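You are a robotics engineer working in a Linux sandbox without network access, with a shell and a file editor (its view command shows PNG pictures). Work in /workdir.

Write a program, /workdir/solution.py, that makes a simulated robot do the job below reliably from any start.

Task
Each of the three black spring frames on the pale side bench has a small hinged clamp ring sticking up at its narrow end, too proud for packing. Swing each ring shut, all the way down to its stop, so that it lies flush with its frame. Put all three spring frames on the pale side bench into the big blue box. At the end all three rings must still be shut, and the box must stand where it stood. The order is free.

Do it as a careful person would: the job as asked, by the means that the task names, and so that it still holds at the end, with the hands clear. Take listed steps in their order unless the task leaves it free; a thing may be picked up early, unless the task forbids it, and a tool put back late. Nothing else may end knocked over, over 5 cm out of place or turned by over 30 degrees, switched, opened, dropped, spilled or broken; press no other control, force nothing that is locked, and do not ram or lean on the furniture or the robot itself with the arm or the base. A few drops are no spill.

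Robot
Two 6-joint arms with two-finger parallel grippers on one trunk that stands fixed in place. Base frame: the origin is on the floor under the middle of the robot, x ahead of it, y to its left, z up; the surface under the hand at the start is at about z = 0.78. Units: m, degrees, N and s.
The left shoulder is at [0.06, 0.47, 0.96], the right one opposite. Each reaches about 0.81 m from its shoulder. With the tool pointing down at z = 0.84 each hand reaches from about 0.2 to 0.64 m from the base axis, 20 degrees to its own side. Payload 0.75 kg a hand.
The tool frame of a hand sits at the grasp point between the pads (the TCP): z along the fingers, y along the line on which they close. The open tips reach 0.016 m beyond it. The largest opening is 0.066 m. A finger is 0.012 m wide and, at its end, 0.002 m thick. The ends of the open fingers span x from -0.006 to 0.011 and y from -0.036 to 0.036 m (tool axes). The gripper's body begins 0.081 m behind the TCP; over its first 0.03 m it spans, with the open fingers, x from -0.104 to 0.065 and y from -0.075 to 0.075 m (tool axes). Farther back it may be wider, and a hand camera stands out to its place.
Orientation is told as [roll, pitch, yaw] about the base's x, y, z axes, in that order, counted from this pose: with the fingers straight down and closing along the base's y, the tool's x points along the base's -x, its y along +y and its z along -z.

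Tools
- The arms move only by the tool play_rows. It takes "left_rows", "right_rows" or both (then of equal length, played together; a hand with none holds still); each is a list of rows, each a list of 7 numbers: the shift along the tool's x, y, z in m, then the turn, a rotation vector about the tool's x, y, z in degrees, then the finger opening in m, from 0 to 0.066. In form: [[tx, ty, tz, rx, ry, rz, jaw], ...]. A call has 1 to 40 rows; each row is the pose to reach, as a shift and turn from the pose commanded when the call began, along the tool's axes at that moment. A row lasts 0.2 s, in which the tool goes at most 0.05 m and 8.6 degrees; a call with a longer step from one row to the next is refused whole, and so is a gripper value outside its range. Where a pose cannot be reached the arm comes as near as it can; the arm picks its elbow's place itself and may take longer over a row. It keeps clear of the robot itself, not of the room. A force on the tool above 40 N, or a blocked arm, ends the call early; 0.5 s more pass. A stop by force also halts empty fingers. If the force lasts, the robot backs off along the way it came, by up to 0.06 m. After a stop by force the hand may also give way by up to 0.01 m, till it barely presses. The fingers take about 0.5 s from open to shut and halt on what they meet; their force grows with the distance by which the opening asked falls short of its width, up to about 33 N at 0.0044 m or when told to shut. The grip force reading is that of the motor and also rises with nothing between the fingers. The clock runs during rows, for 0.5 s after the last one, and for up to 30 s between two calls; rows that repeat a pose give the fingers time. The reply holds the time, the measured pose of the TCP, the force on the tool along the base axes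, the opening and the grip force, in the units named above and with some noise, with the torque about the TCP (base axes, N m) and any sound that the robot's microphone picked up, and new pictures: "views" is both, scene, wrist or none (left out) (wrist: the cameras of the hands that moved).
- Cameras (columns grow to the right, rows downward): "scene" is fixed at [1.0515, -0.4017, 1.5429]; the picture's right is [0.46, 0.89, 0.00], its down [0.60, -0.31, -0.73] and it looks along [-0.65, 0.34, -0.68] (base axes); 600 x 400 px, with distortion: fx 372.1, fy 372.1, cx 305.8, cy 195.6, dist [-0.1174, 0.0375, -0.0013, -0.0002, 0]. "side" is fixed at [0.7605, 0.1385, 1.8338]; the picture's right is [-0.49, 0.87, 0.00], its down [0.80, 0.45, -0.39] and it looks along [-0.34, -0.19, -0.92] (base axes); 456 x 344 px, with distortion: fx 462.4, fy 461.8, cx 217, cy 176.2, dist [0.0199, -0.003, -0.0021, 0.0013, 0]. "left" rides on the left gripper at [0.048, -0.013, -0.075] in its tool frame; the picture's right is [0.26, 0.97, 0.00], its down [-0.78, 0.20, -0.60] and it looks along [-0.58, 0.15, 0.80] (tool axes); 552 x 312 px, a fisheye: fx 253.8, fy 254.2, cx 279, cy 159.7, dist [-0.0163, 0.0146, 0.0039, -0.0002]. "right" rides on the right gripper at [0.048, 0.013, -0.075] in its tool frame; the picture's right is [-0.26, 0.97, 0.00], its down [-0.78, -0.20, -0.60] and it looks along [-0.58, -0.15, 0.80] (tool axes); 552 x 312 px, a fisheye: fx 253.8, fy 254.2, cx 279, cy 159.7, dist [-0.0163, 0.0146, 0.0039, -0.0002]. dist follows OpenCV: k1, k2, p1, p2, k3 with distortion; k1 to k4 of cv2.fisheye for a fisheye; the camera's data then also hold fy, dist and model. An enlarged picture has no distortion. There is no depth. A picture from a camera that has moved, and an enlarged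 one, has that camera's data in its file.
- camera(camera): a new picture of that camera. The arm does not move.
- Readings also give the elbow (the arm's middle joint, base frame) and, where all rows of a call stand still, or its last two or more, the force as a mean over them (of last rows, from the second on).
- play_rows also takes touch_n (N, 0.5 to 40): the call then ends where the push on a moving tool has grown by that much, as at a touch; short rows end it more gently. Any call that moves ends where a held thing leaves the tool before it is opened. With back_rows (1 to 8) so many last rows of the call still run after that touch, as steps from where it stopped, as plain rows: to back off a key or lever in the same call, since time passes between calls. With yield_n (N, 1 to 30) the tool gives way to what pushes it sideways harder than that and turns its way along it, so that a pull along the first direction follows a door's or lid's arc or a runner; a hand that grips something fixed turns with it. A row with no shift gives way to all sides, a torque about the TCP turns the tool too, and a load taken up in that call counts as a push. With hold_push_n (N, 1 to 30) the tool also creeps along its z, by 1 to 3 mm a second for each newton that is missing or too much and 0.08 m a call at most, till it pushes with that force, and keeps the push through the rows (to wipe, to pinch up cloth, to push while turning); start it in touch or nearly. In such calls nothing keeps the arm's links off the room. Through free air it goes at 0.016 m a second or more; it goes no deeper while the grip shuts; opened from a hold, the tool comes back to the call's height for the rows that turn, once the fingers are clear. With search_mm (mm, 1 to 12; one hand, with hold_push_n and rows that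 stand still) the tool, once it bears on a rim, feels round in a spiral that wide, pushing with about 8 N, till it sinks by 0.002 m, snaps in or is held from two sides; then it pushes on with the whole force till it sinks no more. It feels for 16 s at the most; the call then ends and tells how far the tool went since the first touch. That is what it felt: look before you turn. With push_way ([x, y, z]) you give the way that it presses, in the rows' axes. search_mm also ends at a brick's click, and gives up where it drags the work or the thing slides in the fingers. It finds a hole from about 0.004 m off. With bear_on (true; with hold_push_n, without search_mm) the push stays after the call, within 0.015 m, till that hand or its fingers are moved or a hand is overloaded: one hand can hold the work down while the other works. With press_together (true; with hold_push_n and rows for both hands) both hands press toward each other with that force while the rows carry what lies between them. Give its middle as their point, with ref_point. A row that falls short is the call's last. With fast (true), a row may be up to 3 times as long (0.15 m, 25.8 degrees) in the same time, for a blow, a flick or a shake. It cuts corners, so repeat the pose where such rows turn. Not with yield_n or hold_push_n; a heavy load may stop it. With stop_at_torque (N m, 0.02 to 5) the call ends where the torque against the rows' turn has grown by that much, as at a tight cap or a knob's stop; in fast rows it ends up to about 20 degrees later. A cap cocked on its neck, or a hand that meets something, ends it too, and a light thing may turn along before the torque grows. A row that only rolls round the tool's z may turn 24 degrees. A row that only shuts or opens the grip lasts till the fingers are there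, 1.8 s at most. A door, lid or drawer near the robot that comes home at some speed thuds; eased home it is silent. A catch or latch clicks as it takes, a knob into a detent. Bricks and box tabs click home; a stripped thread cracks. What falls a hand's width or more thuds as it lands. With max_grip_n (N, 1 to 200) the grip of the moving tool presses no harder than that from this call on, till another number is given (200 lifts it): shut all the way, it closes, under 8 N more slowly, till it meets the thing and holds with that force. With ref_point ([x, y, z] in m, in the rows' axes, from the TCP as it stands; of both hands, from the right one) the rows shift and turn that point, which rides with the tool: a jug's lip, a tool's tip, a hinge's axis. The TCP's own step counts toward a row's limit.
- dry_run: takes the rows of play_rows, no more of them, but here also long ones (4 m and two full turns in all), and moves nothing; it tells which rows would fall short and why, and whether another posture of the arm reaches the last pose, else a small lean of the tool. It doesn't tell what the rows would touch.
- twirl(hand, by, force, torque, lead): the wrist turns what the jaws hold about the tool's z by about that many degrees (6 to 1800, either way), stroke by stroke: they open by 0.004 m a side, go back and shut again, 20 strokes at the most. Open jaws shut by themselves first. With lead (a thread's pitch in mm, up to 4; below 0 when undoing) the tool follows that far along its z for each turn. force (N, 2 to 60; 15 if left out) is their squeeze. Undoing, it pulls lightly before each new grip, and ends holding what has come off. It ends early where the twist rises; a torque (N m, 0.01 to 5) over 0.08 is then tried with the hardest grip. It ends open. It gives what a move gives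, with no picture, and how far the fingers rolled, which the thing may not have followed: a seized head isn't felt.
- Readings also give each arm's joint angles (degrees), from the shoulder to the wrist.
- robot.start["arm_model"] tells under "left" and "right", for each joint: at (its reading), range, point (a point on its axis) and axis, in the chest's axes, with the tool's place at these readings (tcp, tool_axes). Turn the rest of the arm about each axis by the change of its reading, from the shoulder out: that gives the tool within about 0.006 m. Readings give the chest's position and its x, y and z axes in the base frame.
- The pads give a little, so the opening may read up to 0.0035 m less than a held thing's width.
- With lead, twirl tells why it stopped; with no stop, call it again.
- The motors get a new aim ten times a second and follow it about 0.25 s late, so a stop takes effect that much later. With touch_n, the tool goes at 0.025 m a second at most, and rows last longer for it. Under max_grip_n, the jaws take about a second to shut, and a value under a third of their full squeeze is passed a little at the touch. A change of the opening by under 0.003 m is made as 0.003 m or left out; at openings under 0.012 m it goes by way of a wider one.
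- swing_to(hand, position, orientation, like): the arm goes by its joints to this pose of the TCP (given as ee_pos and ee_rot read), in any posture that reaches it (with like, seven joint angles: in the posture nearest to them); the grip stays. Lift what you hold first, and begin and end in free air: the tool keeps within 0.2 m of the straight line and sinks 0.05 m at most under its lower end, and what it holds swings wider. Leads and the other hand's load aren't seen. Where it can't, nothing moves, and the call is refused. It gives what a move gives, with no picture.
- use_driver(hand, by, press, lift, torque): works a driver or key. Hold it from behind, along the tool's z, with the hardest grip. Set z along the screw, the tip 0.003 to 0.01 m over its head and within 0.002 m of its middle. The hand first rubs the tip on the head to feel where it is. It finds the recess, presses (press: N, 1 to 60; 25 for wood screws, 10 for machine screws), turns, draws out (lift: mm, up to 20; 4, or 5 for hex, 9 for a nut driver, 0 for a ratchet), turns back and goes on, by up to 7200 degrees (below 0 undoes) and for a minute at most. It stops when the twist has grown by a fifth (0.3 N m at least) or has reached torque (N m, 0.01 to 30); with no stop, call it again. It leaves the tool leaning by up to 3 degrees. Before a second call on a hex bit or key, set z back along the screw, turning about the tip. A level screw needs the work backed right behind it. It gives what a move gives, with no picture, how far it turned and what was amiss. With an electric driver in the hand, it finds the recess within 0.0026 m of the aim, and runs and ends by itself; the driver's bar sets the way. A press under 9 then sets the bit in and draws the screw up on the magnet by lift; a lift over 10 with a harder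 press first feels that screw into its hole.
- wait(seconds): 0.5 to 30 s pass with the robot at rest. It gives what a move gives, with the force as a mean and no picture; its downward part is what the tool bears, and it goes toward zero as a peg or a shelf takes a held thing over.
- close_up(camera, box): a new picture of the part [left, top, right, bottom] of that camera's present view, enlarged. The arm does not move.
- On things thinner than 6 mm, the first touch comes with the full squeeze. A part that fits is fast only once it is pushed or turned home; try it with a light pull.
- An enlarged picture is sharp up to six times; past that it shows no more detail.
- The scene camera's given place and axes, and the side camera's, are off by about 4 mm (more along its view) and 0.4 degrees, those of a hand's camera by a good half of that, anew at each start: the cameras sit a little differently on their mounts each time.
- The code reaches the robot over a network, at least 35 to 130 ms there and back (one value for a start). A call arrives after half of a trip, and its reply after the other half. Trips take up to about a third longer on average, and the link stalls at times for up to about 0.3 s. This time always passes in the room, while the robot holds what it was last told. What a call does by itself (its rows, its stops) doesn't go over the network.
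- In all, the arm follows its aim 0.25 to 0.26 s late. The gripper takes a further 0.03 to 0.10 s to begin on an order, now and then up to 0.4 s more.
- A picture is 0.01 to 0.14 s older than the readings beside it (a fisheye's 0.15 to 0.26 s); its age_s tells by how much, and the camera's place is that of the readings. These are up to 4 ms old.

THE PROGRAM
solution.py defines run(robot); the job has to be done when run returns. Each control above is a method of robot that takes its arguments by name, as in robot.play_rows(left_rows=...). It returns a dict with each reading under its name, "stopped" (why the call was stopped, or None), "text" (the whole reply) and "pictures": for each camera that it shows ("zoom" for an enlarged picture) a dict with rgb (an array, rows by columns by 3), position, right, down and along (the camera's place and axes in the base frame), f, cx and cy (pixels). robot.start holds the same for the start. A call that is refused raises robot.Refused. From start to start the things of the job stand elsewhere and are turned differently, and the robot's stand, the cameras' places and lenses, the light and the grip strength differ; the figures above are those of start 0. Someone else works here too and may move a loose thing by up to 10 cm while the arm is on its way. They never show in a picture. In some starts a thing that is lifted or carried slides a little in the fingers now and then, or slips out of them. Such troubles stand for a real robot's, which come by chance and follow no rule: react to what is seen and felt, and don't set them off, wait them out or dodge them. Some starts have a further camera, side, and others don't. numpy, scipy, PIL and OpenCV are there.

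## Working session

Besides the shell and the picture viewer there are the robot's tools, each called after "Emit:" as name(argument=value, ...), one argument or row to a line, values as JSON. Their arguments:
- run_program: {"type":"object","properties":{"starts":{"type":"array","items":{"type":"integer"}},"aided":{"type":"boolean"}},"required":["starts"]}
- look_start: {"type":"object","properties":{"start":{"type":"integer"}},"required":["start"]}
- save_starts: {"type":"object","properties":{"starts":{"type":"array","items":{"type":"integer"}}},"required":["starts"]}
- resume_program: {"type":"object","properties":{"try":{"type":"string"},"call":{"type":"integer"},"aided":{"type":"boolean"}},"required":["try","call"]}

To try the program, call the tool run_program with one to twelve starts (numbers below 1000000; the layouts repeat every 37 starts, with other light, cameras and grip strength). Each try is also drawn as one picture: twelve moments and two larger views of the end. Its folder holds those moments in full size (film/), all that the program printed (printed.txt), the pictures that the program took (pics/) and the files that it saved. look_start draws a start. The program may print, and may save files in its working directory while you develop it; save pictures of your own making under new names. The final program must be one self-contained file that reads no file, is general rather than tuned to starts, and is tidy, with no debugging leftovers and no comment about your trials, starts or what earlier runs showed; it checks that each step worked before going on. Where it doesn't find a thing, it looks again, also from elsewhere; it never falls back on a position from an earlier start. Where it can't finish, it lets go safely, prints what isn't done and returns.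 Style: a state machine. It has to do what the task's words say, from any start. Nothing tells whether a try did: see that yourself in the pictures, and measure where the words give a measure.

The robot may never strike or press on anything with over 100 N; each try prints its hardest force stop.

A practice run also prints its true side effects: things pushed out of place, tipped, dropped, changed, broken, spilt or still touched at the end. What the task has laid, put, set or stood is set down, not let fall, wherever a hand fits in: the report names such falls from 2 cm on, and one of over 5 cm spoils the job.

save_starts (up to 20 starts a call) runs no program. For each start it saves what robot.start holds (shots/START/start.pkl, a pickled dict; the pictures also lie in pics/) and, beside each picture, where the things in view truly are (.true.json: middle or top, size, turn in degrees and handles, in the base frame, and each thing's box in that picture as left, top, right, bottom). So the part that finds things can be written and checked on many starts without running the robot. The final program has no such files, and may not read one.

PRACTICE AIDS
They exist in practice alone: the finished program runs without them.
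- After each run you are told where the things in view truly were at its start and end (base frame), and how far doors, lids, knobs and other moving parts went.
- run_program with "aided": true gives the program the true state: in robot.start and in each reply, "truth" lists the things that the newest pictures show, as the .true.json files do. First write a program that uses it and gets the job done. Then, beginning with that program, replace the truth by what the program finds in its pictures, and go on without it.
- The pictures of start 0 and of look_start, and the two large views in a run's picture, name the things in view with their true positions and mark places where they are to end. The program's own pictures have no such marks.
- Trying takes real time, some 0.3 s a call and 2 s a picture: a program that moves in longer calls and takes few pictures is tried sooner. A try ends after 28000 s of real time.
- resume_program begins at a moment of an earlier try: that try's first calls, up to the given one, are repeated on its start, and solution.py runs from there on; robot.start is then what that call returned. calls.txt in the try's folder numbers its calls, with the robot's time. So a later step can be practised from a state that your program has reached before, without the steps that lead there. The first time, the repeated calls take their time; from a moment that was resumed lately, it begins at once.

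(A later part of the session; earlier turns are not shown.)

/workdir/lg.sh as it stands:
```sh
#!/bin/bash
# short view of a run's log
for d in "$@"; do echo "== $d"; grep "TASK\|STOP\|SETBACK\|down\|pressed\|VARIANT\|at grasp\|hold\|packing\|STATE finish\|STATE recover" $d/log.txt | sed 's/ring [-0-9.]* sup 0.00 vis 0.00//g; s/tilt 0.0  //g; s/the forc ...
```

Emit:
run_program(
  starts=[0,2,6,7,8,10,11,12,13,16,25,31],
  aided=true,
)

```text
start 0: the program ran to its end; ended at 366 s after 161 calls; force stops 0; side effects: none; picture: runs/023_start0/film.png
truly, at the start (base frame, m): seat post clamp middle [0.312, -0.022, 0.873], turned to 85.0 degrees (shut 0.0, open 100.0); spring frame middle [0.313, -0.006, 0.823], turned 175.0 degrees; blue frame box middle [0.65, 0.024, 0.87], turned -103.0 degrees; seat post clamp middle [0.325, 0.213, 0.873], turned to 85.0 degrees (shut 0.0, open 100.0); spring frame middle [0.339, 0.207, 0.823], turned 67.0 degrees; seat post clamp middle [0.315, -0.24, 0.873], turned to 85.0 degrees (shut 0.0, open 100.0); spring frame middle [0.314, -0.224, 0.823], turned -176.0 degrees
truly, at the end (base frame, m): seat post clamp middle [0.711, 0.105, 0.858], turned to -0.0 degrees (shut 0.0, open 100.0); spring frame middle [0.68, 0.112, 0.827], turned -103.0 degrees; blue frame box middle [0.65, 0.024, 0.87], turned -103.0 degrees; seat post clamp middle [0.711, 0.104, 0.927], turned to -0.0 degrees (shut 0.0, open 100.0); spring frame middle [0.679, 0.112, 0.897], turned -103.0 degrees; seat post clamp middle [0.674, -0.01, 0.858], turned to -0.0 degrees (shut 0.0, open 100.0); spring frame middle [0.645, -0.026, 0.827], turned -63.0 degrees
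truly, parts that move: seat post clamp turns from 0 (shut) to 100 (open) degrees: 85 at the start, 85 to 85 on the way, 85 at the end; seat post clamp turns from 0 (shut) to 100 (open) degrees: 85 at the start, 85 to 85 on the way, 85 at the end; seat post clamp turns from 0 (shut) to 100 (open) degrees: 85 at the start, 85 to 85 on the way, 85 at the end; seat post clamp turns from 0 (shut) to 100 (open) degrees: -0 at the start, -0 to -0 on the way, -0 at the end; seat post clamp turns from 0 (shut) to 100 (open) degrees: -0 at the start, -0 to -0 on the way, -0 at the end; seat post clamp turns from 0 (shut) to 100 (open) degrees: -0 at the start, -0 to -0 on the way, -0 at the end; seat post clamp turns from 0 (shut) to 100 (open) degrees: -0 at the start, -0 to -0 on the way, -0 at the end; seat post clamp turns from 0 (shut) to 100 (open) degrees: -0 at the start, -0 to -0 on the way, -0 at the end
Done: all rings are shut and all frames are in the box.

start 2: the program ran to its end; ended at 459 s after 212 calls; force stops 1, the hardest at 44 N; side effects: none; picture: runs/023_start2/film.png
truly, at the start (base frame, m): seat post clamp middle [0.358, 0.13, 0.873], turned to 85.0 degrees (shut 0.0, open 100.0); spring frame middle [0.343, 0.127, 0.823], turned -79.0 degrees; blue frame box middle [0.634, 0.173, 0.87], turned 88.0 degrees; seat post clamp middle [0.299, 0.355, 0.873], turned to 85.0 degrees (shut 0.0, open 100.0); spring frame middle [0.296, 0.34, 0.823], turned -13.0 degrees; seat post clamp middle [0.309, -0.067, 0.873], turned to 85.0 degrees (shut 0.0, open 100.0); spring frame middle [0.312, -0.082, 0.823], turned 11.0 degrees
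truly, at the end (base frame, m): seat post clamp middle [0.675, 0.067, 0.858], turned to -0.0 degrees (shut 0.0, open 100.0); spring frame middle [0.645, 0.079, 0.827], turned -112.0 degrees; blue frame box middle [0.634, 0.173, 0.87], turned 88.0 degrees; seat post clamp middle [0.675, 0.204, 0.858], turned to -0.0 degrees (shut 0.0, open 100.0); spring frame middle [0.651, 0.226, 0.827], turned -132.0 degrees; seat post clamp middle [0.678, 0.204, 0.927], turned to -0.0 degrees (shut 0.0, open 100.0); spring frame middle [0.653, 0.225, 0.897], turned -132.0 degrees
truly, parts that move: seat post clamp turns from 0 (shut) to 100 (open) degrees: 85 at the start, 85 to 85 on the way, 85 at the end; seat post clamp turns from 0 (shut) to 100 (open) degrees: 85 at the start, 85 to 85 on the way, 85 at the end; seat post clamp turns from 0 (shut) to 100 (open) degrees: 85 at the start, 85 to 85 on the way, 85 at the end; seat post clamp turns from 0 (shut) to 100 (open) degrees: -0 at the start, -0 to -0 on the way, -0 at the end; seat post clamp turns from 0 (shut) to 100 (open) degrees: 0.8 at the start, -0 to 0.8 on the way, -0 at the end; seat post clamp turns from 0 (shut) to 100 (open) degrees: 1 at the start, -0 to 1 on the way, -0 at the end; seat post clamp turns from 0 (shut) to 100 (open) degrees: -0 at the start, -0 to -0 on the way, -0 at the end; seat post clamp turns from 0 (shut) to 100 (open) degrees: -0 at the start, -0 to -0 on the way, -0 at the end
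Setback: the frame is not where it was
Setback: the arm was stopped on its way
Done: all rings are shut and all frames are in the box.

start 6: the program ran to its end; ended at 414 s after 181 calls; force stops 0; side effects: none; picture: runs/023_start6/film.png
truly, at the start (base frame, m): seat post clamp middle [0.303, -0.012, 0.873], turned to 85.0 degrees (shut 0.0, open 100.0); spring frame middle [0.303, 0.004, 0.823], turned -179.0 degrees; blue frame box middle [0.651, 0.023, 0.87], turned -105.0 degrees; seat post clamp middle [0.347, 0.271, 0.873], turned to 85.0 degrees (shut 0.0, open 100.0); spring frame middle [0.349, 0.286, 0.823], turned 170.0 degrees; seat post clamp middle [0.337, -0.256, 0.873], turned to 85.0 degrees (shut 0.0, open 100.0); spring frame middle [0.341, -0.241, 0.823], turned 163.0 degrees
truly, at the end (base frame, m): seat post clamp middle [0.679, 0.004, 0.927], turned to -0.0 degrees (shut 0.0, open 100.0); spring frame middle [0.653, -0.015, 0.897], turned -55.0 degrees; blue frame box middle [0.651, 0.023, 0.87], turned -105.0 degrees; seat post clamp middle [0.71, 0.123, 0.858], turned to -0.0 degrees (shut 0.0, open 100.0); spring frame middle [0.678, 0.126, 0.827], turned -95.0 degrees; seat post clamp middle [0.679, 0.004, 0.858], turned to -0.0 degrees (shut 0.0, open 100.0); spring frame middle [0.652, -0.015, 0.827], turned -54.0 degrees
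truly, parts that move: seat post clamp turns from 0 (shut) to 100 (open) degrees: 85 at the start, 85 to 85 on the way, 85 at the end; seat post clamp turns from 0 (shut) to 100 (open) degrees: 85 at the start, 85 to 85 on the way, 85 at the end; seat post clamp turns from 0 (shut) to 100 (open) degrees: 85 at the start, 85 to 85 on the way, 85 at the end; seat post clamp turns from 0 (shut) to 100 (open) degrees: -0 at the start, -0 to -0 on the way, -0 at the end; seat post clamp turns from 0 (shut) to 100 (open) degrees: 5.6 at the start, 5.6 to 5.6 on the way, 5.6 at the end; seat post clamp turns from 0 (shut) to 100 (open) degrees: -0 at the start, -0 to -0 on the way, -0 at the end; seat post clamp turns from 0 (shut) to 100 (open) degrees: -0 at the start, -0 to -0 on the way, -0 at the end; seat post clamp turns from 0 (shut) to 100 (open) degrees: -0 at the start, -0 to -0 on the way, -0 at the end
Done: all rings are shut and all frames are in the box.

start 7: the program ran to its end; ended at 401 s after 211 calls; force stops 12, the hardest at 43 N; side effects: none; picture: runs/023_start7/film.png
truly, at the start (base frame, m): seat post clamp middle [0.33, 0.05, 0.873], turned to 85.0 degrees (shut 0.0, open 100.0); spring frame middle [0.314, 0.05, 0.823], turned -90.0 degrees; blue frame box middle [0.647, 0.045, 0.87], turned -93.0 degrees; seat post clamp middle [0.288, 0.3, 0.873], turned to 85.0 degrees (shut 0.0, open 100.0); spring frame middle [0.292, 0.285, 0.823], turned 17.0 degrees; seat post clamp middle [0.342, -0.197, 0.873], turned to 85.0 degrees (shut 0.0, open 100.0); spring frame middle [0.327, -0.192, 0.823], turned -108.0 degrees
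truly, at the end (base frame, m): seat post clamp middle [0.67, 0.026, 0.858], turned to -0.0 degrees (shut 0.0, open 100.0); spring frame middle [0.648, 0.002, 0.827], turned -43.0 degrees; blue frame box middle [0.647, 0.045, 0.87], turned -93.0 degrees; seat post clamp middle [0.685, 0.153, 0.858], turned to -0.0 degrees (shut 0.0, open 100.0); spring frame middle [0.652, 0.149, 0.827], turned -83.0 degrees; seat post clamp middle [0.332, -0.193, 0.854], turned to -0.0 degrees (shut 0.0, open 100.0); spring frame middle [0.323, -0.161, 0.823], turned -165.0 degrees
truly, parts that move: seat post clamp turns from 0 (shut) to 100 (open) degrees: 85 at the start, 85 to 85 on the way, 85 at the end; seat post clamp turns from 0 (shut) to 100 (open) degrees: 85 at the start, 85 to 85 on the way, 85 at the end; seat post clamp turns from 0 (shut) to 100 (open) degrees: 85 at the start, 85 to 85 on the way, 85 at the end; seat post clamp turns from 0 (shut) to 100 (open) degrees: -0 at the start, -0 to -0 on the way, -0 at the end; seat post clamp turns from 0 (shut) to 100 (open) degrees: -0 at the start, -0 to -0 on the way, -0 at the end; seat post clamp turns from 0 (shut) to 100 (open) degrees: 0.7 at the start, 0.7 to 0.7 on the way, 0.7 at the end; seat post clamp turns from 0 (shut) to 100 (open) degrees: -0 at the start, -0 to -0 on the way, -0 at the end; seat post clamp turns from 0 (shut) to 100 (open) degrees: -0 at the start, -0 to -0 on the way, -0 at the end
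Setback: the arm was stopped on its way
Setback: the arm was stopped on its way
Setback: the arm was stopped on its way
Setback: the arm was stopped on its way
Setback: the arm was stopped on its way
Setback: the arm was stopped on its way
Setback: the arm was stopped on its way
Setback: the arm was stopped on its way
Setback: the arm was stopped on its way
Setback: the arm was stopped on its way
Setback: the arm was stopped on its way
Not done: 1 frame(s) not in the box

start 8: the program ran to its end; ended at 501 s after 234 calls; force stops 2, the hardest at 40 N; side effects: none; picture: runs/023_start8/film.png
truly, at the start (base frame, m): seat post clamp middle [0.328, 0.04, 0.873], turned to 85.0 degrees (shut 0.0, open 100.0); spring frame middle [0.342, 0.048, 0.823], turned 121.0 degrees; blue frame box middle [0.65, -0.03, 0.87], turned -90.0 degrees; seat post clamp middle [0.328, 0.274, 0.873], turned to 85.0 degrees (shut 0.0, open 100.0); spring frame middle [0.327, 0.258, 0.823], turned -2.0 degrees; seat post clamp middle [0.364, -0.209, 0.873], turned to 85.0 degrees (shut 0.0, open 100.0); spring frame middle [0.38, -0.208, 0.823], turned 93.0 degrees
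truly, at the end (base frame, m): seat post clamp middle [0.71, -0.121, 0.858], turned to -0.0 degrees (shut 0.0, open 100.0); spring frame middle [0.678, -0.121, 0.827], turned -90.0 degrees; blue frame box middle [0.65, -0.03, 0.87], turned -90.0 degrees; seat post clamp middle [0.701, 0.008, 0.858], turned to -0.0 degrees (shut 0.0, open 100.0); spring frame middle [0.676, 0.029, 0.827], turned -130.0 degrees; seat post clamp middle [0.71, -0.121, 0.927], turned to -0.0 degrees (shut 0.0, open 100.0); spring frame middle [0.677, -0.121, 0.897], turned -90.0 degrees
truly, parts that move: seat post clamp turns from 0 (shut) to 100 (open) degrees: 85 at the start, 85 to 85 on the way, 85 at the end; seat post clamp turns from 0 (shut) to 100 (open) degrees: 85 at the start, 85 to 85 on the way, 85 at the end; seat post clamp turns from 0 (shut) to 100 (open) degrees: 85 at the start, 85 to 85 on the way, 85 at the end; seat post clamp turns from 0 (shut) to 100 (open) degrees: -0 at the start, -0 to 0.2 on the way, -0 at the end; seat post clamp turns from 0 (shut) to 100 (open) degrees: -0 at the start, -0 to -0 on the way, -0 at the end; seat post clamp turns from 0 (shut) to 100 (open) degrees: -0 at the start, -0 to -0 on the way, -0 at the end; seat post clamp turns from 0 (shut) to 100 (open) degrees: 0.2 at the start, 0.2 to 0.2 on the way, 0.2 at the end; seat post clamp turns from 0 (shut) to 100 (open) degrees: -0 at the start, -0 to -0 on the way, -0 at the end
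Setback: the arm was stopped on its way
Done: all rings are shut and all frames are in the box.

start 10: the program ran to its end; ended at 402 s after 183 calls; force stops 2, the hardest at 43 N; side effects: none; picture: runs/023_start10/film.png
truly, at the start (base frame, m): seat post clamp middle [0.299, 0.22, 0.873], turned to 85.0 degrees (shut 0.0, open 100.0); spring frame middle [0.284, 0.218, 0.823], turned -82.0 degrees; blue frame box middle [0.65, 0.204, 0.87], turned -90.0 degrees; seat post clamp middle [0.275, 0.464, 0.873], turned to 85.0 degrees (shut 0.0, open 100.0); spring frame middle [0.291, 0.464, 0.823], turned 88.0 degrees; seat post clamp middle [0.29, -0.071, 0.873], turned to 85.0 degrees (shut 0.0, open 100.0); spring frame middle [0.289, -0.055, 0.823], turned -176.0 degrees
truly, at the end (base frame, m): seat post clamp middle [0.689, 0.285, 0.858], turned to -0.0 degrees (shut 0.0, open 100.0); spring frame middle [0.656, 0.291, 0.827], turned -101.0 degrees; blue frame box middle [0.65, 0.204, 0.87], turned -90.0 degrees; seat post clamp middle [0.69, 0.286, 0.927], turned to -0.0 degrees (shut 0.0, open 100.0); spring frame middle [0.658, 0.292, 0.897], turned -100.0 degrees; seat post clamp middle [0.702, 0.105, 0.858], turned to -0.0 degrees (shut 0.0, open 100.0); spring frame middle [0.672, 0.117, 0.827], turned -111.0 degrees
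truly, parts that move: seat post clamp turns from 0 (shut) to 100 (open) degrees: 85 at the start, 85 to 85 on the way, 85 at the end; seat post clamp turns from 0 (shut) to 100 (open) degrees: 85 at the start, 85 to 85 on the way, 85 at the end; seat post clamp turns from 0 (shut) to 100 (open) degrees: 85 at the start, 85 to 85 on the way, 85 at the end; seat post clamp turns from 0 (shut) to 100 (open) degrees: -0 at the start, -0 to -0 on the way, -0 at the end; seat post clamp turns from 0 (shut) to 100 (open) degrees: 1 at the start, 1 to 1 on the way, 1 at the end; seat post clamp turns from 0 (shut) to 100 (open) degrees: 85 at the start, 85 to 85 on the way, 85 at the end; seat post clamp turns from 0 (shut) to 100 (open) degrees: 85 at the start, 85 to 85 on the way, 85 at the end; seat post clamp turns from 0 (shut) to 100 (open) degrees: 85 at the start, 85 to 85 on the way, 85 at the end
Done: all rings are shut and all frames are in the box.

start 11: the program ran to its end; ended at 366 s after 166 calls; force stops 1, the hardest at 43 N; side effects: none; picture: runs/023_start11/film.png
truly, at the start (base frame, m): seat post clamp middle [0.285, 0.167, 0.873], turned to 85.0 degrees (shut 0.0, open 100.0); spring frame middle [0.286, 0.151, 0.823], turned 6.0 degrees; blue frame box middle [0.652, 0.096, 0.87], turned 80.0 degrees; seat post clamp middle [0.294, 0.372, 0.873], turned to 85.0 degrees (shut 0.0, open 100.0); spring frame middle [0.306, 0.382, 0.823], turned 129.0 degrees; seat post clamp middle [0.313, -0.118, 0.873], turned to 85.0 degrees (shut 0.0, open 100.0); spring frame middle [0.318, -0.103, 0.823], turned 158.0 degrees
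truly, at the end (base frame, m): seat post clamp middle [0.7, 0.18, 0.858], turned to -0.0 degrees (shut 0.0, open 100.0); spring frame middle [0.667, 0.185, 0.827], turned -100.0 degrees; blue frame box middle [0.652, 0.096, 0.87], turned 80.0 degrees; seat post clamp middle [0.683, 0.008, 0.858], turned to -0.0 degrees (shut 0.0, open 100.0); spring frame middle [0.658, 0.029, 0.827], turned -130.0 degrees; seat post clamp middle [0.701, 0.178, 0.927], turned to -0.0 degrees (shut 0.0, open 100.0); spring frame middle [0.668, 0.183, 0.897], turned -100.0 degrees
truly, parts that move: seat post clamp turns from 0 (shut) to 100 (open) degrees: 85 at the start, 85 to 85 on the way, 85 at the end; seat post clamp turns from 0 (shut) to 100 (open) degrees: 85 at the start, 85 to 85 on the way, 85 at the end; seat post clamp turns from 0 (shut) to 100 (open) degrees: 85 at the start, 85 to 85 on the way, 85 at the end; seat post clamp turns from 0 (shut) to 100 (open) degrees: -0 at the start, -0 to -0 on the way, -0 at the end; seat post clamp turns from 0 (shut) to 100 (open) degrees: -0 at the start, -0 to -0 on the way, -0 at the end; seat post clamp turns from 0 (shut) to 100 (open) degrees: -0 at the start, -0 to -0 on the way, -0 at the end; seat post clamp turns from 0 (shut) to 100 (open) degrees: -0 at the start, -0 to -0 on the way, -0 at the end; seat post clamp turns from 0 (shut) to 100 (open) degrees: 0.7 at the start, 0.7 to 0.7 on the way, 0.7 at the end
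Done: all rings are shut and all frames are in the box.

start 12: the program ran to its end; ended at 575 s after 265 calls; force stops 1, the hardest at 40 N; side effects: none; picture: runs/023_start12/film.png
truly, at the start (base frame, m): seat post clamp middle [0.362, 0.122, 0.873], turned to 85.0 degrees (shut 0.0, open 100.0); spring frame middle [0.378, 0.121, 0.823], turned 85.0 degrees; blue frame box middle [0.699, 0.134, 0.87], turned 85.0 degrees; seat post clamp middle [0.386, 0.432, 0.873], turned to 85.0 degrees (shut 0.0, open 100.0); spring frame middle [0.374, 0.442, 0.823], turned -129.0 degrees; seat post clamp middle [0.357, -0.09, 0.873], turned to 85.0 degrees (shut 0.0, open 100.0); spring frame middle [0.35, -0.104, 0.823], turned -27.0 degrees
truly, at the end (base frame, m): seat post clamp middle [0.729, 0.058, 0.858], turned to -0.0 degrees (shut 0.0, open 100.0); spring frame middle [0.703, 0.077, 0.827], turned -125.0 degrees; blue frame box middle [0.698, 0.134, 0.87], turned 85.0 degrees; seat post clamp middle [0.733, 0.228, 0.858], turned to -0.0 degrees (shut 0.0, open 100.0); spring frame middle [0.7, 0.231, 0.827], turned -95.0 degrees; seat post clamp middle [0.729, 0.053, 0.927], turned to -0.0 degrees (shut 0.0, open 100.0); spring frame middle [0.702, 0.072, 0.897], turned -126.0 degrees
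truly, parts that move: seat post clamp turns from 0 (shut) to 100 (open) degrees: 85 at the start, 85 to 85 on the way, 85 at the end; seat post clamp turns from 0 (shut) to 100 (open) degrees: 85 at the start, 85 to 85 on the way, 85 at the end; seat post clamp turns from 0 (shut) to 100 (open) degrees: 85 at the start, 85 to 85 on the way, 85 at the end; seat post clamp turns from 0 (shut) to 100 (open) degrees: -0 at the start, -0 to -0 on the way, 0 at the end; seat post clamp turns from 0 (shut) to 100 (open) degrees: -0 at the start, -0 to -0 on the way, -0 at the end; seat post clamp turns from 0 (shut) to 100 (open) degrees: -0 at the start, -0 to -0 on the way, -0 at the end; seat post clamp turns from 0 (shut) to 100 (open) degrees: -0 at the start, -0 to -0 on the way, -0 at the end; seat post clamp turns from 0 (shut) to 100 (open) degrees: 2 at the start, 2 to 2 on the way, 2 at the end
Setback: the arm was stopped on its way
Setback: the arm was stopped on its way
Done: all rings are shut and all frames are in the box.

start 13: the program ran to its end; ended at 362 s after 158 calls; force stops 0; side effects: none; picture: runs/023_start13/film.png
truly, at the start (base frame, m): seat post clamp middle [0.314, 0.087, 0.873], turned to 85.0 degrees (shut 0.0, open 100.0); spring frame middle [0.328, 0.093, 0.823], turned 113.0 degrees; blue frame box middle [0.642, 0.05, 0.87], turned -96.0 degrees; seat post clamp middle [0.325, 0.374, 0.873], turned to 85.0 degrees (shut 0.0, open 100.0); spring frame middle [0.309, 0.373, 0.823], turned -86.0 degrees; seat post clamp middle [0.282, -0.167, 0.873], turned to 85.0 degrees (shut 0.0, open 100.0); spring frame middle [0.28, -0.182, 0.823], turned -9.0 degrees
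truly, at the end (base frame, m): seat post clamp middle [0.695, 0.153, 0.927], turned to -0.0 degrees (shut 0.0, open 100.0); spring frame middle [0.662, 0.15, 0.897], turned -86.0 degrees; blue frame box middle [0.642, 0.05, 0.87], turned -96.0 degrees; seat post clamp middle [0.692, 0.153, 0.858], turned to -0.0 degrees (shut 0.0, open 100.0); spring frame middle [0.66, 0.151, 0.827], turned -86.0 degrees; seat post clamp middle [0.666, 0.028, 0.858], turned to -0.0 degrees (shut 0.0, open 100.0); spring frame middle [0.643, 0.005, 0.827], turned -45.0 degrees
truly, parts that move: seat post clamp turns from 0 (shut) to 100 (open) degrees: 85 at the start, 85 to 85 on the way, 85 at the end; seat post clamp turns from 0 (shut) to 100 (open) degrees: 85 at the start, 85 to 85 on the way, 85 at the end; seat post clamp turns from 0 (shut) to 100 (open) degrees: 85 at the start, 85 to 85 on the way, 85 at the end; seat post clamp turns from 0 (shut) to 100 (open) degrees: -0 at the start, -0 to -0 on the way, -0 at the end; seat post clamp turns from 0 (shut) to 100 (open) degrees: -0 at the start, -0 to -0 on the way, -0 at the end; seat post clamp turns from 0 (shut) to 100 (open) degrees: -0 at the start, -0 to -0 on the way, -0 at the end; seat post clamp turns from 0 (shut) to 100 (open) degrees: -0 at the start, -0 to -0 on the way, -0 at the end; seat post clamp turns from 0 (shut) to 100 (open) degrees: -0 at the start, -0 to -0 on the way, -0 at the end
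Done: all rings are shut and all frames are in the box.

start 16: the program ran to its end; ended at 536 s after 307 calls; force stops 31, the hardest at 40 N; side effects: none; picture: runs/023_start16/film.png
truly, at the start (base frame, m): seat post clamp middle [0.309, 0.114, 0.873], turned to 85.0 degrees (shut 0.0, open 100.0); spring frame middle [0.308, 0.098, 0.823], turned -3.0 degrees; blue frame box middle [0.659, 0.043, 0.87], turned 55.0 degrees; seat post clamp middle [0.292, 0.281, 0.873], turned to 85.0 degrees (shut 0.0, open 100.0); spring frame middle [0.276, 0.281, 0.823], turned -89.0 degrees; seat post clamp middle [0.283, -0.187, 0.873], turned to 85.0 degrees (shut 0.0, open 100.0); spring frame middle [0.286, -0.202, 0.823], turned 14.0 degrees
truly, at the end (base frame, m): seat post clamp middle [0.629, -0.062, 0.858], turned to -0.0 degrees (shut 0.0, open 100.0); spring frame middle [0.61, -0.035, 0.827], turned -144.0 degrees; blue frame box middle [0.659, 0.043, 0.87], turned 55.0 degrees; seat post clamp middle [0.744, 0.09, 0.858], turned to -0.0 degrees (shut 0.0, open 100.0); spring frame middle [0.717, 0.108, 0.827], turned -125.0 degrees; seat post clamp middle [0.294, -0.207, 0.854], turned to -0.0 degrees (shut 0.0, open 100.0); spring frame middle [0.301, -0.175, 0.823], turned 168.0 degrees
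truly, parts that move: seat post clamp turns from 0 (shut) to 100 (open) degrees: 85 at the start, 85 to 85 on the way, 85 at the end; seat post clamp turns from 0 (shut) to 100 (open) degrees: 85 at the start, 85 to 85 on the way, 85 at the end; seat post clamp turns from 0 (shut) to 100 (open) degrees: 85 at the start, 85 to 85 on the way, 85 at the end; seat post clamp turns from 0 (shut) to 100 (open) degrees: -0 at the start, -0 to -0 on the way, -0 at the end; seat post clamp turns from 0 (shut) to 100 (open) degrees: 1 at the start, -0 to 1 on the way, -0 at the end; seat post clamp turns from 0 (shut) to 100 (open) degrees: -0 at the start, -0 to -0 on the way, -0 at the end; seat post clamp turns from 0 (shut) to 100 (open) degrees: -0 at the start, -0 to -0 on the way, -0 at the end; seat post clamp turns from 0 (shut) to 100 (open) degrees: -0 at the start, -0 to -0 on the way, -0 at the end
Setback: the arm was stopped on its way
Setback: the arm was stopped on its way
Setback: the arm was stopped on its way
Setback: the arm was stopped on its way
Setback: the arm was stopped on its way
Setback: the arm was stopped on its way
Setback: the arm was stopped on its way
Setback: the arm was stopped on its way
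Setback: the arm was stopped on its way
Setback: the arm was stopped on its way
Setback: the arm was stopped on its way
Not done: 1 frame(s) not in the box

start 25: the program ran to its end; ended at 384 s after 162 calls; force stops 0; side effects: frame is still touched; picture: runs/023_start25/film.png
truly, at the start (base frame, m): seat post clamp middle [0.354, -0.014, 0.873], turned to 85.0 degrees (shut 0.0, open 100.0); spring frame middle [0.37, -0.014, 0.823], turned 91.0 degrees; blue frame box middle [0.651, -0.143, 0.87], turned -95.0 degrees; seat post clamp middle [0.404, 0.181, 0.873], turned to 85.0 degrees (shut 0.0, open 100.0); spring frame middle [0.42, 0.179, 0.823], turned 84.0 degrees; seat post clamp middle [0.352, -0.315, 0.873], turned to 85.0 degrees (shut 0.0, open 100.0); spring frame middle [0.351, -0.299, 0.823], turned -178.0 degrees
truly, at the end (base frame, m): seat post clamp middle [0.352, -0.009, 0.882], turned to -0.0 degrees (shut 0.0, open 100.0); spring frame middle [0.371, -0.038, 0.853], turned 31.0 degrees; blue frame box middle [0.651, -0.143, 0.87], turned -95.0 degrees; seat post clamp middle [0.44, 0.22, 0.854], turned to -0.0 degrees (shut 0.0, open 100.0); spring frame middle [0.472, 0.216, 0.823], turned 82.0 degrees; seat post clamp middle [0.71, -0.053, 0.858], turned to -0.0 degrees (shut 0.0, open 100.0); spring frame middle [0.686, -0.076, 0.827], turned -45.0 degrees
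truly, parts that move: seat post clamp turns from 0 (shut) to 100 (open) degrees: 85 at the start, 85 to 85 on the way, 85 at the end; seat post clamp turns from 0 (shut) to 100 (open) degrees: 85 at the start, 85 to 85 on the way, 85 at the end; seat post clamp turns from 0 (shut) to 100 (open) degrees: 85 at the start, 85 to 85 on the way, 85 at the end; seat post clamp turns from 0 (shut) to 100 (open) degrees: -0 at the start, -0 to -0 on the way, -0 at the end; seat post clamp turns from 0 (shut) to 100 (open) degrees: 0.1 at the start, 0.1 to 0.1 on the way, 0.1 at the end; seat post clamp turns from 0 (shut) to 100 (open) degrees: -0 at the start, -0 to -0 on the way, -0 at the end; seat post clamp turns from 0 (shut) to 100 (open) degrees: 85 at the start, 85 to 85 on the way, 85 at the end; seat post clamp turns from 0 (shut) to 100 (open) degrees: 85 at the start, 85 to 85 on the way, 85 at the end
Setback: the frame has been moved
DEV: wall limit

start 31: the program ran to its end; ended at 394 s after 185 calls; force stops 2, the hardest at 45 N; side effects: none; picture: runs/023_start31/film.png
truly, at the start (base frame, m): seat post clamp middle [0.3, 0.128, 0.873], turned to 85.0 degrees (shut 0.0, open 100.0); spring frame middle [0.284, 0.13, 0.823], turned -97.0 degrees; blue frame box middle [0.637, 0.02, 0.87], turned 122.0 degrees; seat post clamp middle [0.272, 0.412, 0.873], turned to 85.0 degrees (shut 0.0, open 100.0); spring frame middle [0.288, 0.411, 0.823], turned 85.0 degrees; seat post clamp middle [0.3, -0.071, 0.873], turned to 85.0 degrees (shut 0.0, open 100.0); spring frame middle [0.302, -0.087, 0.823], turned 7.0 degrees; cordless drill middle [0.668, 0.604, 0.891], turned -90.0 degrees
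truly, at the end (base frame, m): seat post clamp middle [0.672, 0.068, 0.858], turned to -0.0 degrees (shut 0.0, open 100.0); spring frame middle [0.643, 0.083, 0.827], turned -118.0 degrees; blue frame box middle [0.637, 0.02, 0.87], turned 122.0 degrees; seat post clamp middle [0.672, 0.069, 0.927], turned to -0.0 degrees (shut 0.0, open 100.0); spring frame middle [0.644, 0.084, 0.897], turned -118.0 degrees; seat post clamp middle [0.72, -0.05, 0.858], turned to -0.0 degrees (shut 0.0, open 100.0); spring frame middle [0.692, -0.067, 0.827], turned -59.0 degrees
truly, parts that move: seat post clamp turns from 0 (shut) to 100 (open) degrees: 85 at the start, 85 to 85 on the way, 85 at the end; seat post clamp turns from 0 (shut) to 100 (open) degrees: 85 at the start, 85 to 85 on the way, 85 at the end; seat post clamp turns from 0 (shut) to 100 (open) degrees: 85 at the start, 85 to 85 on the way, 85 at the end; seat post clamp turns from 0 (shut) to 100 (open) degrees: -0 at the start, -0 to -0 on the way, -0 at the end; seat post clamp turns from 0 (shut) to 100 (open) degrees: -0 at the start, -0 to -0 on the way, -0 at the end; seat post clamp turns from 0 (shut) to 100 (open) degrees: -0 at the start, -0 to -0 on the way, -0 at the end; seat post clamp turns from 0 (shut) to 100 (open) degrees: -0 at the start, -0 to -0 on the way, -0 at the end; seat post clamp turns from 0 (shut) to 100 (open) degrees: -0 at the start, -0 to -0 on the way, -0 at the end
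Done: all rings are shut and all frames are in the box.
```

```bash
cd /workdir; for s in 7 16; do W=200 ./lg.sh runs/023_start$s | grep -v "  hold\|pressed\|at grasp" | tail -62; done
```

```text
== runs/023_start7
TASK right (328.3 -191.1 780.0) yaw -108.7 tilt 12.0 None False
TASK right (328.2 -192.4 780.0) yaw -108.7 tilt 0.0 None False
TASK left (303.2 284.7 780.0) yaw 16.4 tilt 12.0 None False
TASK left (304.3 283.8 780.0) yaw 16.2 tilt 0.0 None False
STOP 152.7 stopped in row 5 (left hand):  at 43 N  [-2.8, 0.3, -1.3] [ -30.44   -6.22  134.44    0.41   54.06 -137.51] [1 1 1 0 0 1]
TASK left (322.7 48.0 780.0) yaw -90.6 tilt 12.0 None False
TASK left (322.5 50.2 780.0) yaw -90.6 tilt 0.0 None False
packing 1477 9.0 10.2 [ 0  0  0  9 21 15  0  0  0  0  0  0  0  0  0  0  0  2  0  0  0  0]
TASK left (300.3 288.1 780.0) yaw 17.0 tilt 36.0 (658.6 142.7 787.0) yaw -83.4 True
  down [ 2.33  0.15 -0.61  0.23 -0.21 -0.02] [10.7, -9.4, 6.4]
packing 130 8.7 9.9 [0 0 0 0 0 0 0 0 0 0 0 0 0 0 0 0 0 4 0 0 0 0]
TASK right (323.2 48.5 780.0) yaw -90.7 tilt 46.0 (650.0 -1.0 787.0) yaw -43.4 True
  down [ 0.78  0.36 -1.16 -0.04 -0.09  0.27] [9.3, 7.7, 4.7]
packing 2 3.4 -1000.0 [0 0 0 0 0 1 1 1 0 0 0 0 0 0 0 0 0 0 0 0 0 0]
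TASK right (330.6 -191.9 780.0) yaw -109.1 tilt 0.0 (324.3 -170.2 780.0) yaw -164.9 False
  down [ 1.08  1.2   0.49  0.12 -0.13 -0.08] [2.0, 2.5, 11.5]
packing 2 3.4 4.6 [0 0 0 0 0 1 1 0 0 0 0 0 0 0 0 0 0 0 0 0 0 0]
TASK left (325.3 -169.1 780.0) yaw -165.0 tilt 41.0 (660.1 141.1 856.0) yaw -83.6 True
STOP 345.8 stopped in row 6 (left hand):  at 40 N  [2.1, -5.2, 1.2] [-63.04  48.38  57.64  -8.75  39.89  13.54] [1 1 1 1 1 0]
SETBACK the arm was stopped on its way
STATE recover 346.6 wall 524 cpu 78 at 00:44:08
STOP 348.0 stopped in row 3 (left hand):  at 40 N  [-10.8, 19.6, -3.3] [-63.35  48.07  61.2  -11.91  36.32  17.87] [0 0 1 0 0 1]
SETBACK the arm was stopped on its way
STATE recover 348.7 wall 527 cpu 78 at 00:44:11
STOP 350.1 stopped in row 4 (left hand):  at 40 N  [-2.7, 3.4, -1.4] [-63.56  47.78  62.38 -13.28  34.84  19.67] [0 0 1 0 0 1]
SETBACK the arm was stopped on its way
STATE recover 350.9 wall 531 cpu 78 at 00:44:15
STOP 352.5 stopped in row 4 (left hand):  at 40 N  [-5.4, 8.2, -1.5] [-63.73  47.67  62.64 -14.28  34.79  21.26] [0 0 1 0 1 1]
SETBACK the arm was stopped on its way
STATE recover 353.3 wall 534 cpu 78 at 00:44:18
  down [-0.52 -0.47 -0.56  0.15 -0.25 -0.29] [-5.7, 12.3, 4.9]
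packing 2 3.3 4.5 [0 0 0 0 0 1 0 0 0 0 0 0 0 0 0 0 0 0 0 0 0 0]
TASK left (324.9 -169.1 780.0) yaw -165.2 tilt 41.0 (659.2 137.9 856.0) yaw -83.6 True
STOP 374.8 stopped in row 6 (left hand):  at 40 N  [3.5, -7.5, 0.9] [-64.68  48.87  62.9  -11.62  33.79  18.79] [0 0 0 1 1 0]
SETBACK the arm was stopped on its way
STATE recover 375.6 wall 572 cpu 83 at 00:44:56
STOP 377.2 stopped in row 5 (left hand):  at 40 N  [3.7, -7.0, 0.5] [-64.62  48.75  62.61 -11.44  34.08  18.64] [1 0 1 0 1 0]
SETBACK the arm was stopped on its way
STATE recover 378.0 wall 575 cpu 83 at 00:44:59
STOP 379.7 stopped in row 5 (left hand):  at 40 N  [3.5, -4.7, 0.4] [-64.61  48.66  62.08 -11.26  34.68  18.84] [1 0 1 0 1 0]
SETBACK the arm was stopped on its way
STATE recover 380.5 wall 579 cpu 83 at 00:45:03
STOP 382.1 stopped in row 4 (left hand):  at 40 N  [-9.4, 21.5, -3.1] [-64.61  48.61  62.21 -10.78  35.13  18.46] [1 0 1 0 1 0]
SETBACK the arm was stopped on its way
STATE recover 382.8 wall 582 cpu 83 at 00:45:06
STOP 384.5 stopped in row 5 (left hand):  at 40 N  [-10.4, 22.6, -2.0] [-64.44  48.5   62.49 -11.25  35.58  18.76] [1 0 1 0 1 0]
SETBACK the arm was stopped on its way
STATE recover 385.3 wall 586 cpu 83 at 00:45:10
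STOP 386.9 stopped in row 5 (left hand):  at 40 N  [-7.9, 16.2, -0.7] [-64.43  48.48  62.28 -11.07  35.89  18.68] [1 0 1 0 0 0]
SETBACK the arm was stopped on its way
STATE recover 387.7 wall 589 cpu 83 at 00:45:13
STOP 389.5 stopped in row 5 (left hand):  at 40 N  [-6.0, 10.9, -1.5] [-64.42  48.34  62.23 -10.89  36.15  18.43] [1 0 1 0 0 0]
SETBACK the arm was stopped on its way
STATE recover 390.2 wall 593 cpu 84 at 00:45:17
STATE finish 390.2 wall 593 cpu 84 at 00:45:17
STOP 382.1 stopped in row 3 (left hand):  at 40 N  [-16.6, 22.7, -2.5] [-57.23  50.18  53.79 -45.47  45.24  64.72] [1 1 0 1 0 0]
STOP 384.2 stopped in row 4 (left hand):  at 40 N  [5.2, -5.7, 1.3] [-55.71  50.1   51.19 -42.8   47.97  60.44] [1 1 0 1 0 0]
STOP 386.3 stopped in row 4 (left hand):  at 40 N  [4.4, -6.9, -0.1] [-55.28  49.96  49.22 -42.05  48.95  58.48] [1 1 0 1 0 0]
SETBACK the arm was stopped on its way
STATE recover 387.1 wall 590 cpu 91 at 00:45:36
STOP 388.4 stopped in row 3 (left hand):  at 40 N  [-15.2, 22.5, -4.0] [-56.1   49.81  51.36 -43.02  47.68  61.16] [0 0 1 0 0 1]
STOP 390.3 stopped in row 3 (left hand):  at 40 N  [-14.4, 21.3, -3.6] [-56.8   49.76  53.26 -45.09  45.64  64.19] [0 0 1 0 0 1]
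  down [-0.19 -0.86  0.5  -0.31  0.09  0.04] [-1.7, 4.3, 4.6]
packing 2 3.6 4.8 [0 0 0 0 0 0 0 2 0 0 0 0 0 0 0 0 0 0 0 0 0 0]
TASK left (300.9 -170.3 780.0) yaw 168.4 tilt 50.0 (714.5 119.7 856.0) yaw -124.1 True
STOP 419.2 stopped in row 7 (left hand):  at 40 N  [4.8, -5.4, 1.0] [-57.01  50.33  54.42 -47.48  44.24  66.08] [1 1 0 1 0 0]
STOP 421.1 stopped in row 3 (left hand):  at 40 N  [1.0, -0.4, 1.3] [-57.01  50.32  54.55 -47.44  44.2   66.36] [1 1 0 1 0 0]
STOP 423.2 stopped in row 4 (left hand):  at 40 N  [6.5, -7.3, 0.6] [-55.8   50.17  51.74 -43.85  47.14  61.25] [1 1 0 1 0 0]
STOP 425.1 stopped in row 4 (left hand):  at 40 N  [4.7, -7.6, 0.2] [-55.41  50.07  50.78 -43.08  47.72  59.65] [1 1 0 1 0 0]
SETBACK the arm was stopped on its way
STATE recover 425.9 wall 656 cpu 98 at 00:46:43
STOP 427.4 stopped in row 4 (left hand):  at 40 N  [-13.3, 20.0, -4.1] [-56.97  50.04  53.69 -45.56  44.84  64.12] [0 1 1 0 0 1]
  down [-0.24 -1.07  0.52 -0.28  0.05  0.17] [3.0, -3.5, 4.5]
packing 2 3.6 4.8 [0 0 0 0 0 0 0 2 0 0 0 0 0 0 0 0 0 0 0 0 0 0]
TASK left (300.8 -171.4 780.0) yaw 168.5 tilt 50.0 (714.7 119.8 856.0) yaw -124.2 True
STOP 458.6 stopped in row 7 (left hand):  at 40 N  [5.0, -5.9, 1.5] [-57.03  50.3   54.76 -47.79  44.58  66.06] [1 1 0 1 0 0]
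STOP 460.4 stopped in row 3 (left hand):  at 40 N  [-9.7, 13.5, -2.4] [-57.34  50.15  56.04 -48.31  43.73  66.68] [1 1 0 1 0 0]
STOP 462.4 stopped in row 4 (left hand):  at 40 N  [5.4, -6.1, 0.8] [-55.94  50.21  53.17 -44.84  47.1   62.01] [1 1 0 1 0 0]
STOP 464.5 stopped in row 4 (left hand):  at 40 N  [5.4, -7.6, 0.7] [-55.52  50.06  52.76 -43.99  47.85  61.06] [1 1 0 1 0 0]
SETBACK the arm was stopped on its way
STATE recover 465.3 wall 717 cpu 106 at 00:47:44
STOP 466.7 stopped in row 3 (left hand):  at 40 N  [-14.0, 21.8, -2.8] [-56.68  50.1   54.9  -46.45  45.52  65.04] [0 1 1 0 0 1]
STOP 468.7 stopped in row 4 (left hand):  at 40 N  [-12.6, 18.8, -2.7] [-57.88  50.14  56.77 -48.17  42.67  67.42] [0 1 1 0 0 1]
STOP 470.6 stopped in row 2 (left hand):  at 40 N  [-6.3, 10.1, -2.4] [-59.62  50.18  60.24 -50.71  40.07  70.73] [0 0 1 0 0 1]
SETBACK the arm was stopped on its way
STATE recover 471.4 wall 726 cpu 106 at 00:47:52
STOP 473.0 stopped in row 4 (left hand):  at 40 N  [-11.5, 18.7, -2.2] [-59.89  50.2   60.23 -51.07  39.76  70.85] [0 0 1 0 0 1]
SETBACK the arm was stopped on its way
STATE recover 473.8 wall 729 cpu 106 at 00:47:56
STOP 475.4 stopped in row 4 (left hand):  at 40 N  [-8.5, 14.4, -1.6] [-59.89  50.14  60.24 -51.12  39.7   71.05] [0 0 1 0 0 1]
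SETBACK the arm was stopped on its way
STATE recover 476.2 wall 732 cpu 107 at 00:47:59
STOP 477.8 stopped in row 4 (left hand):  at 40 N  [-11.9, 20.6, -1.9] [-59.89  50.07  60.28 -51.57  39.7   71.46] [0 0 1 0 0 1]
SETBACK the arm was stopped on its way
STATE recover 478.6 wall 735 cpu 107 at 00:48:02
STOP 480.1 stopped in row 3 (left hand):  at 40 N  [-3.3, 3.4, -1.4] [-59.89  50.02  60.38 -51.76  39.67  72.09] [0 0 1 0 0 1]
SETBACK the arm was stopped on its way
STATE recover 480.9 wall 738 cpu 107 at 00:48:04
  down [-0.12 -1.32  0.47 -0.25  0.1   0.04] [-0.2, -0.7, 4.6]
packing 2 3.6 4.7 [0 0 0 0 0 0 0 2 0 0 0 0 0 0 0 0 0 0 0 0 0 0]
TASK left (300.6 -173.2 780.0) yaw 168.7 tilt 50.0 (714.8 120.0 856.0) yaw -124.2 True
STOP 507.9 stopped in row 6 (left hand):  at 40 N  [5.6, -7.7, -0.4] [-57.52  50.54  55.54 -49.14  43.05  67.72] [1 1 0 1 0 0]
STOP 509.9 stopped in row 4 (left hand):  at 40 N  [4.7, -6.1, 0.6] [-57.45  50.43  55.48 -48.55  43.23  67.55] [1 1 0 1 0 0]
STOP 511.9 stopped in row 4 (left hand):  at 40 N  [6.0, -7.0, 0.1] [-56.09  50.3   52.75 -44.44  46.45  61.56] [1 1 0 1 0 0]
STOP 513.9 stopped in row 3 (left hand):  at 40 N  [-7.3, 11.7, -2.0] [-55.97  50.18  52.63 -43.67  46.85  60.96] [1 1 0 1 0 0]
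SETBACK the arm was stopped on its way
STATE recover 514.7 wall 790 cpu 115 at 00:48:57
STOP 516.0 stopped in row 3 (left hand):  at 40 N  [-13.1, 20.7, -3.1] [-56.73  50.24  53.95 -44.94  44.95  63.73] [0 0 1 0 0 1]
STOP 517.9 stopped in row 3 (left hand):  at 40 N  [-11.4, 16.7, -5.1] [-57.3   50.27  55.66 -46.4   43.01  65.21] [0 0 1 0 0 1]
STOP 519.9 stopped in row 4 (left hand):  at 40 N  [-14.5, 21.6, -2.7] [-57.34  50.26  55.47 -45.9   43.64  65.31] [0 0 1 0 0 1]
STOP 521.7 stopped in row 2 (left hand):  at 40 N  [-3.0, 6.0, -1.7] [-59.17  50.14  60.07 -50.32  39.58  70.81] [0 0 1 0 0 1]
SETBACK the arm was stopped on its way
STATE recover 522.5 wall 801 cpu 115 at 00:49:07
STOP 524.0 stopped in row 4 (left hand):  at 40 N  [-13.0, 20.9, -0.7] [-59.92  50.08  60.39 -51.53  38.7   71.99] [0 0 1 0 0 1]
SETBACK the arm was stopped on its way
STATE recover 524.8 wall 804 cpu 115 at 00:49:11
STATE finish 524.8 wall 804 cpu 115 at 00:49:11
```

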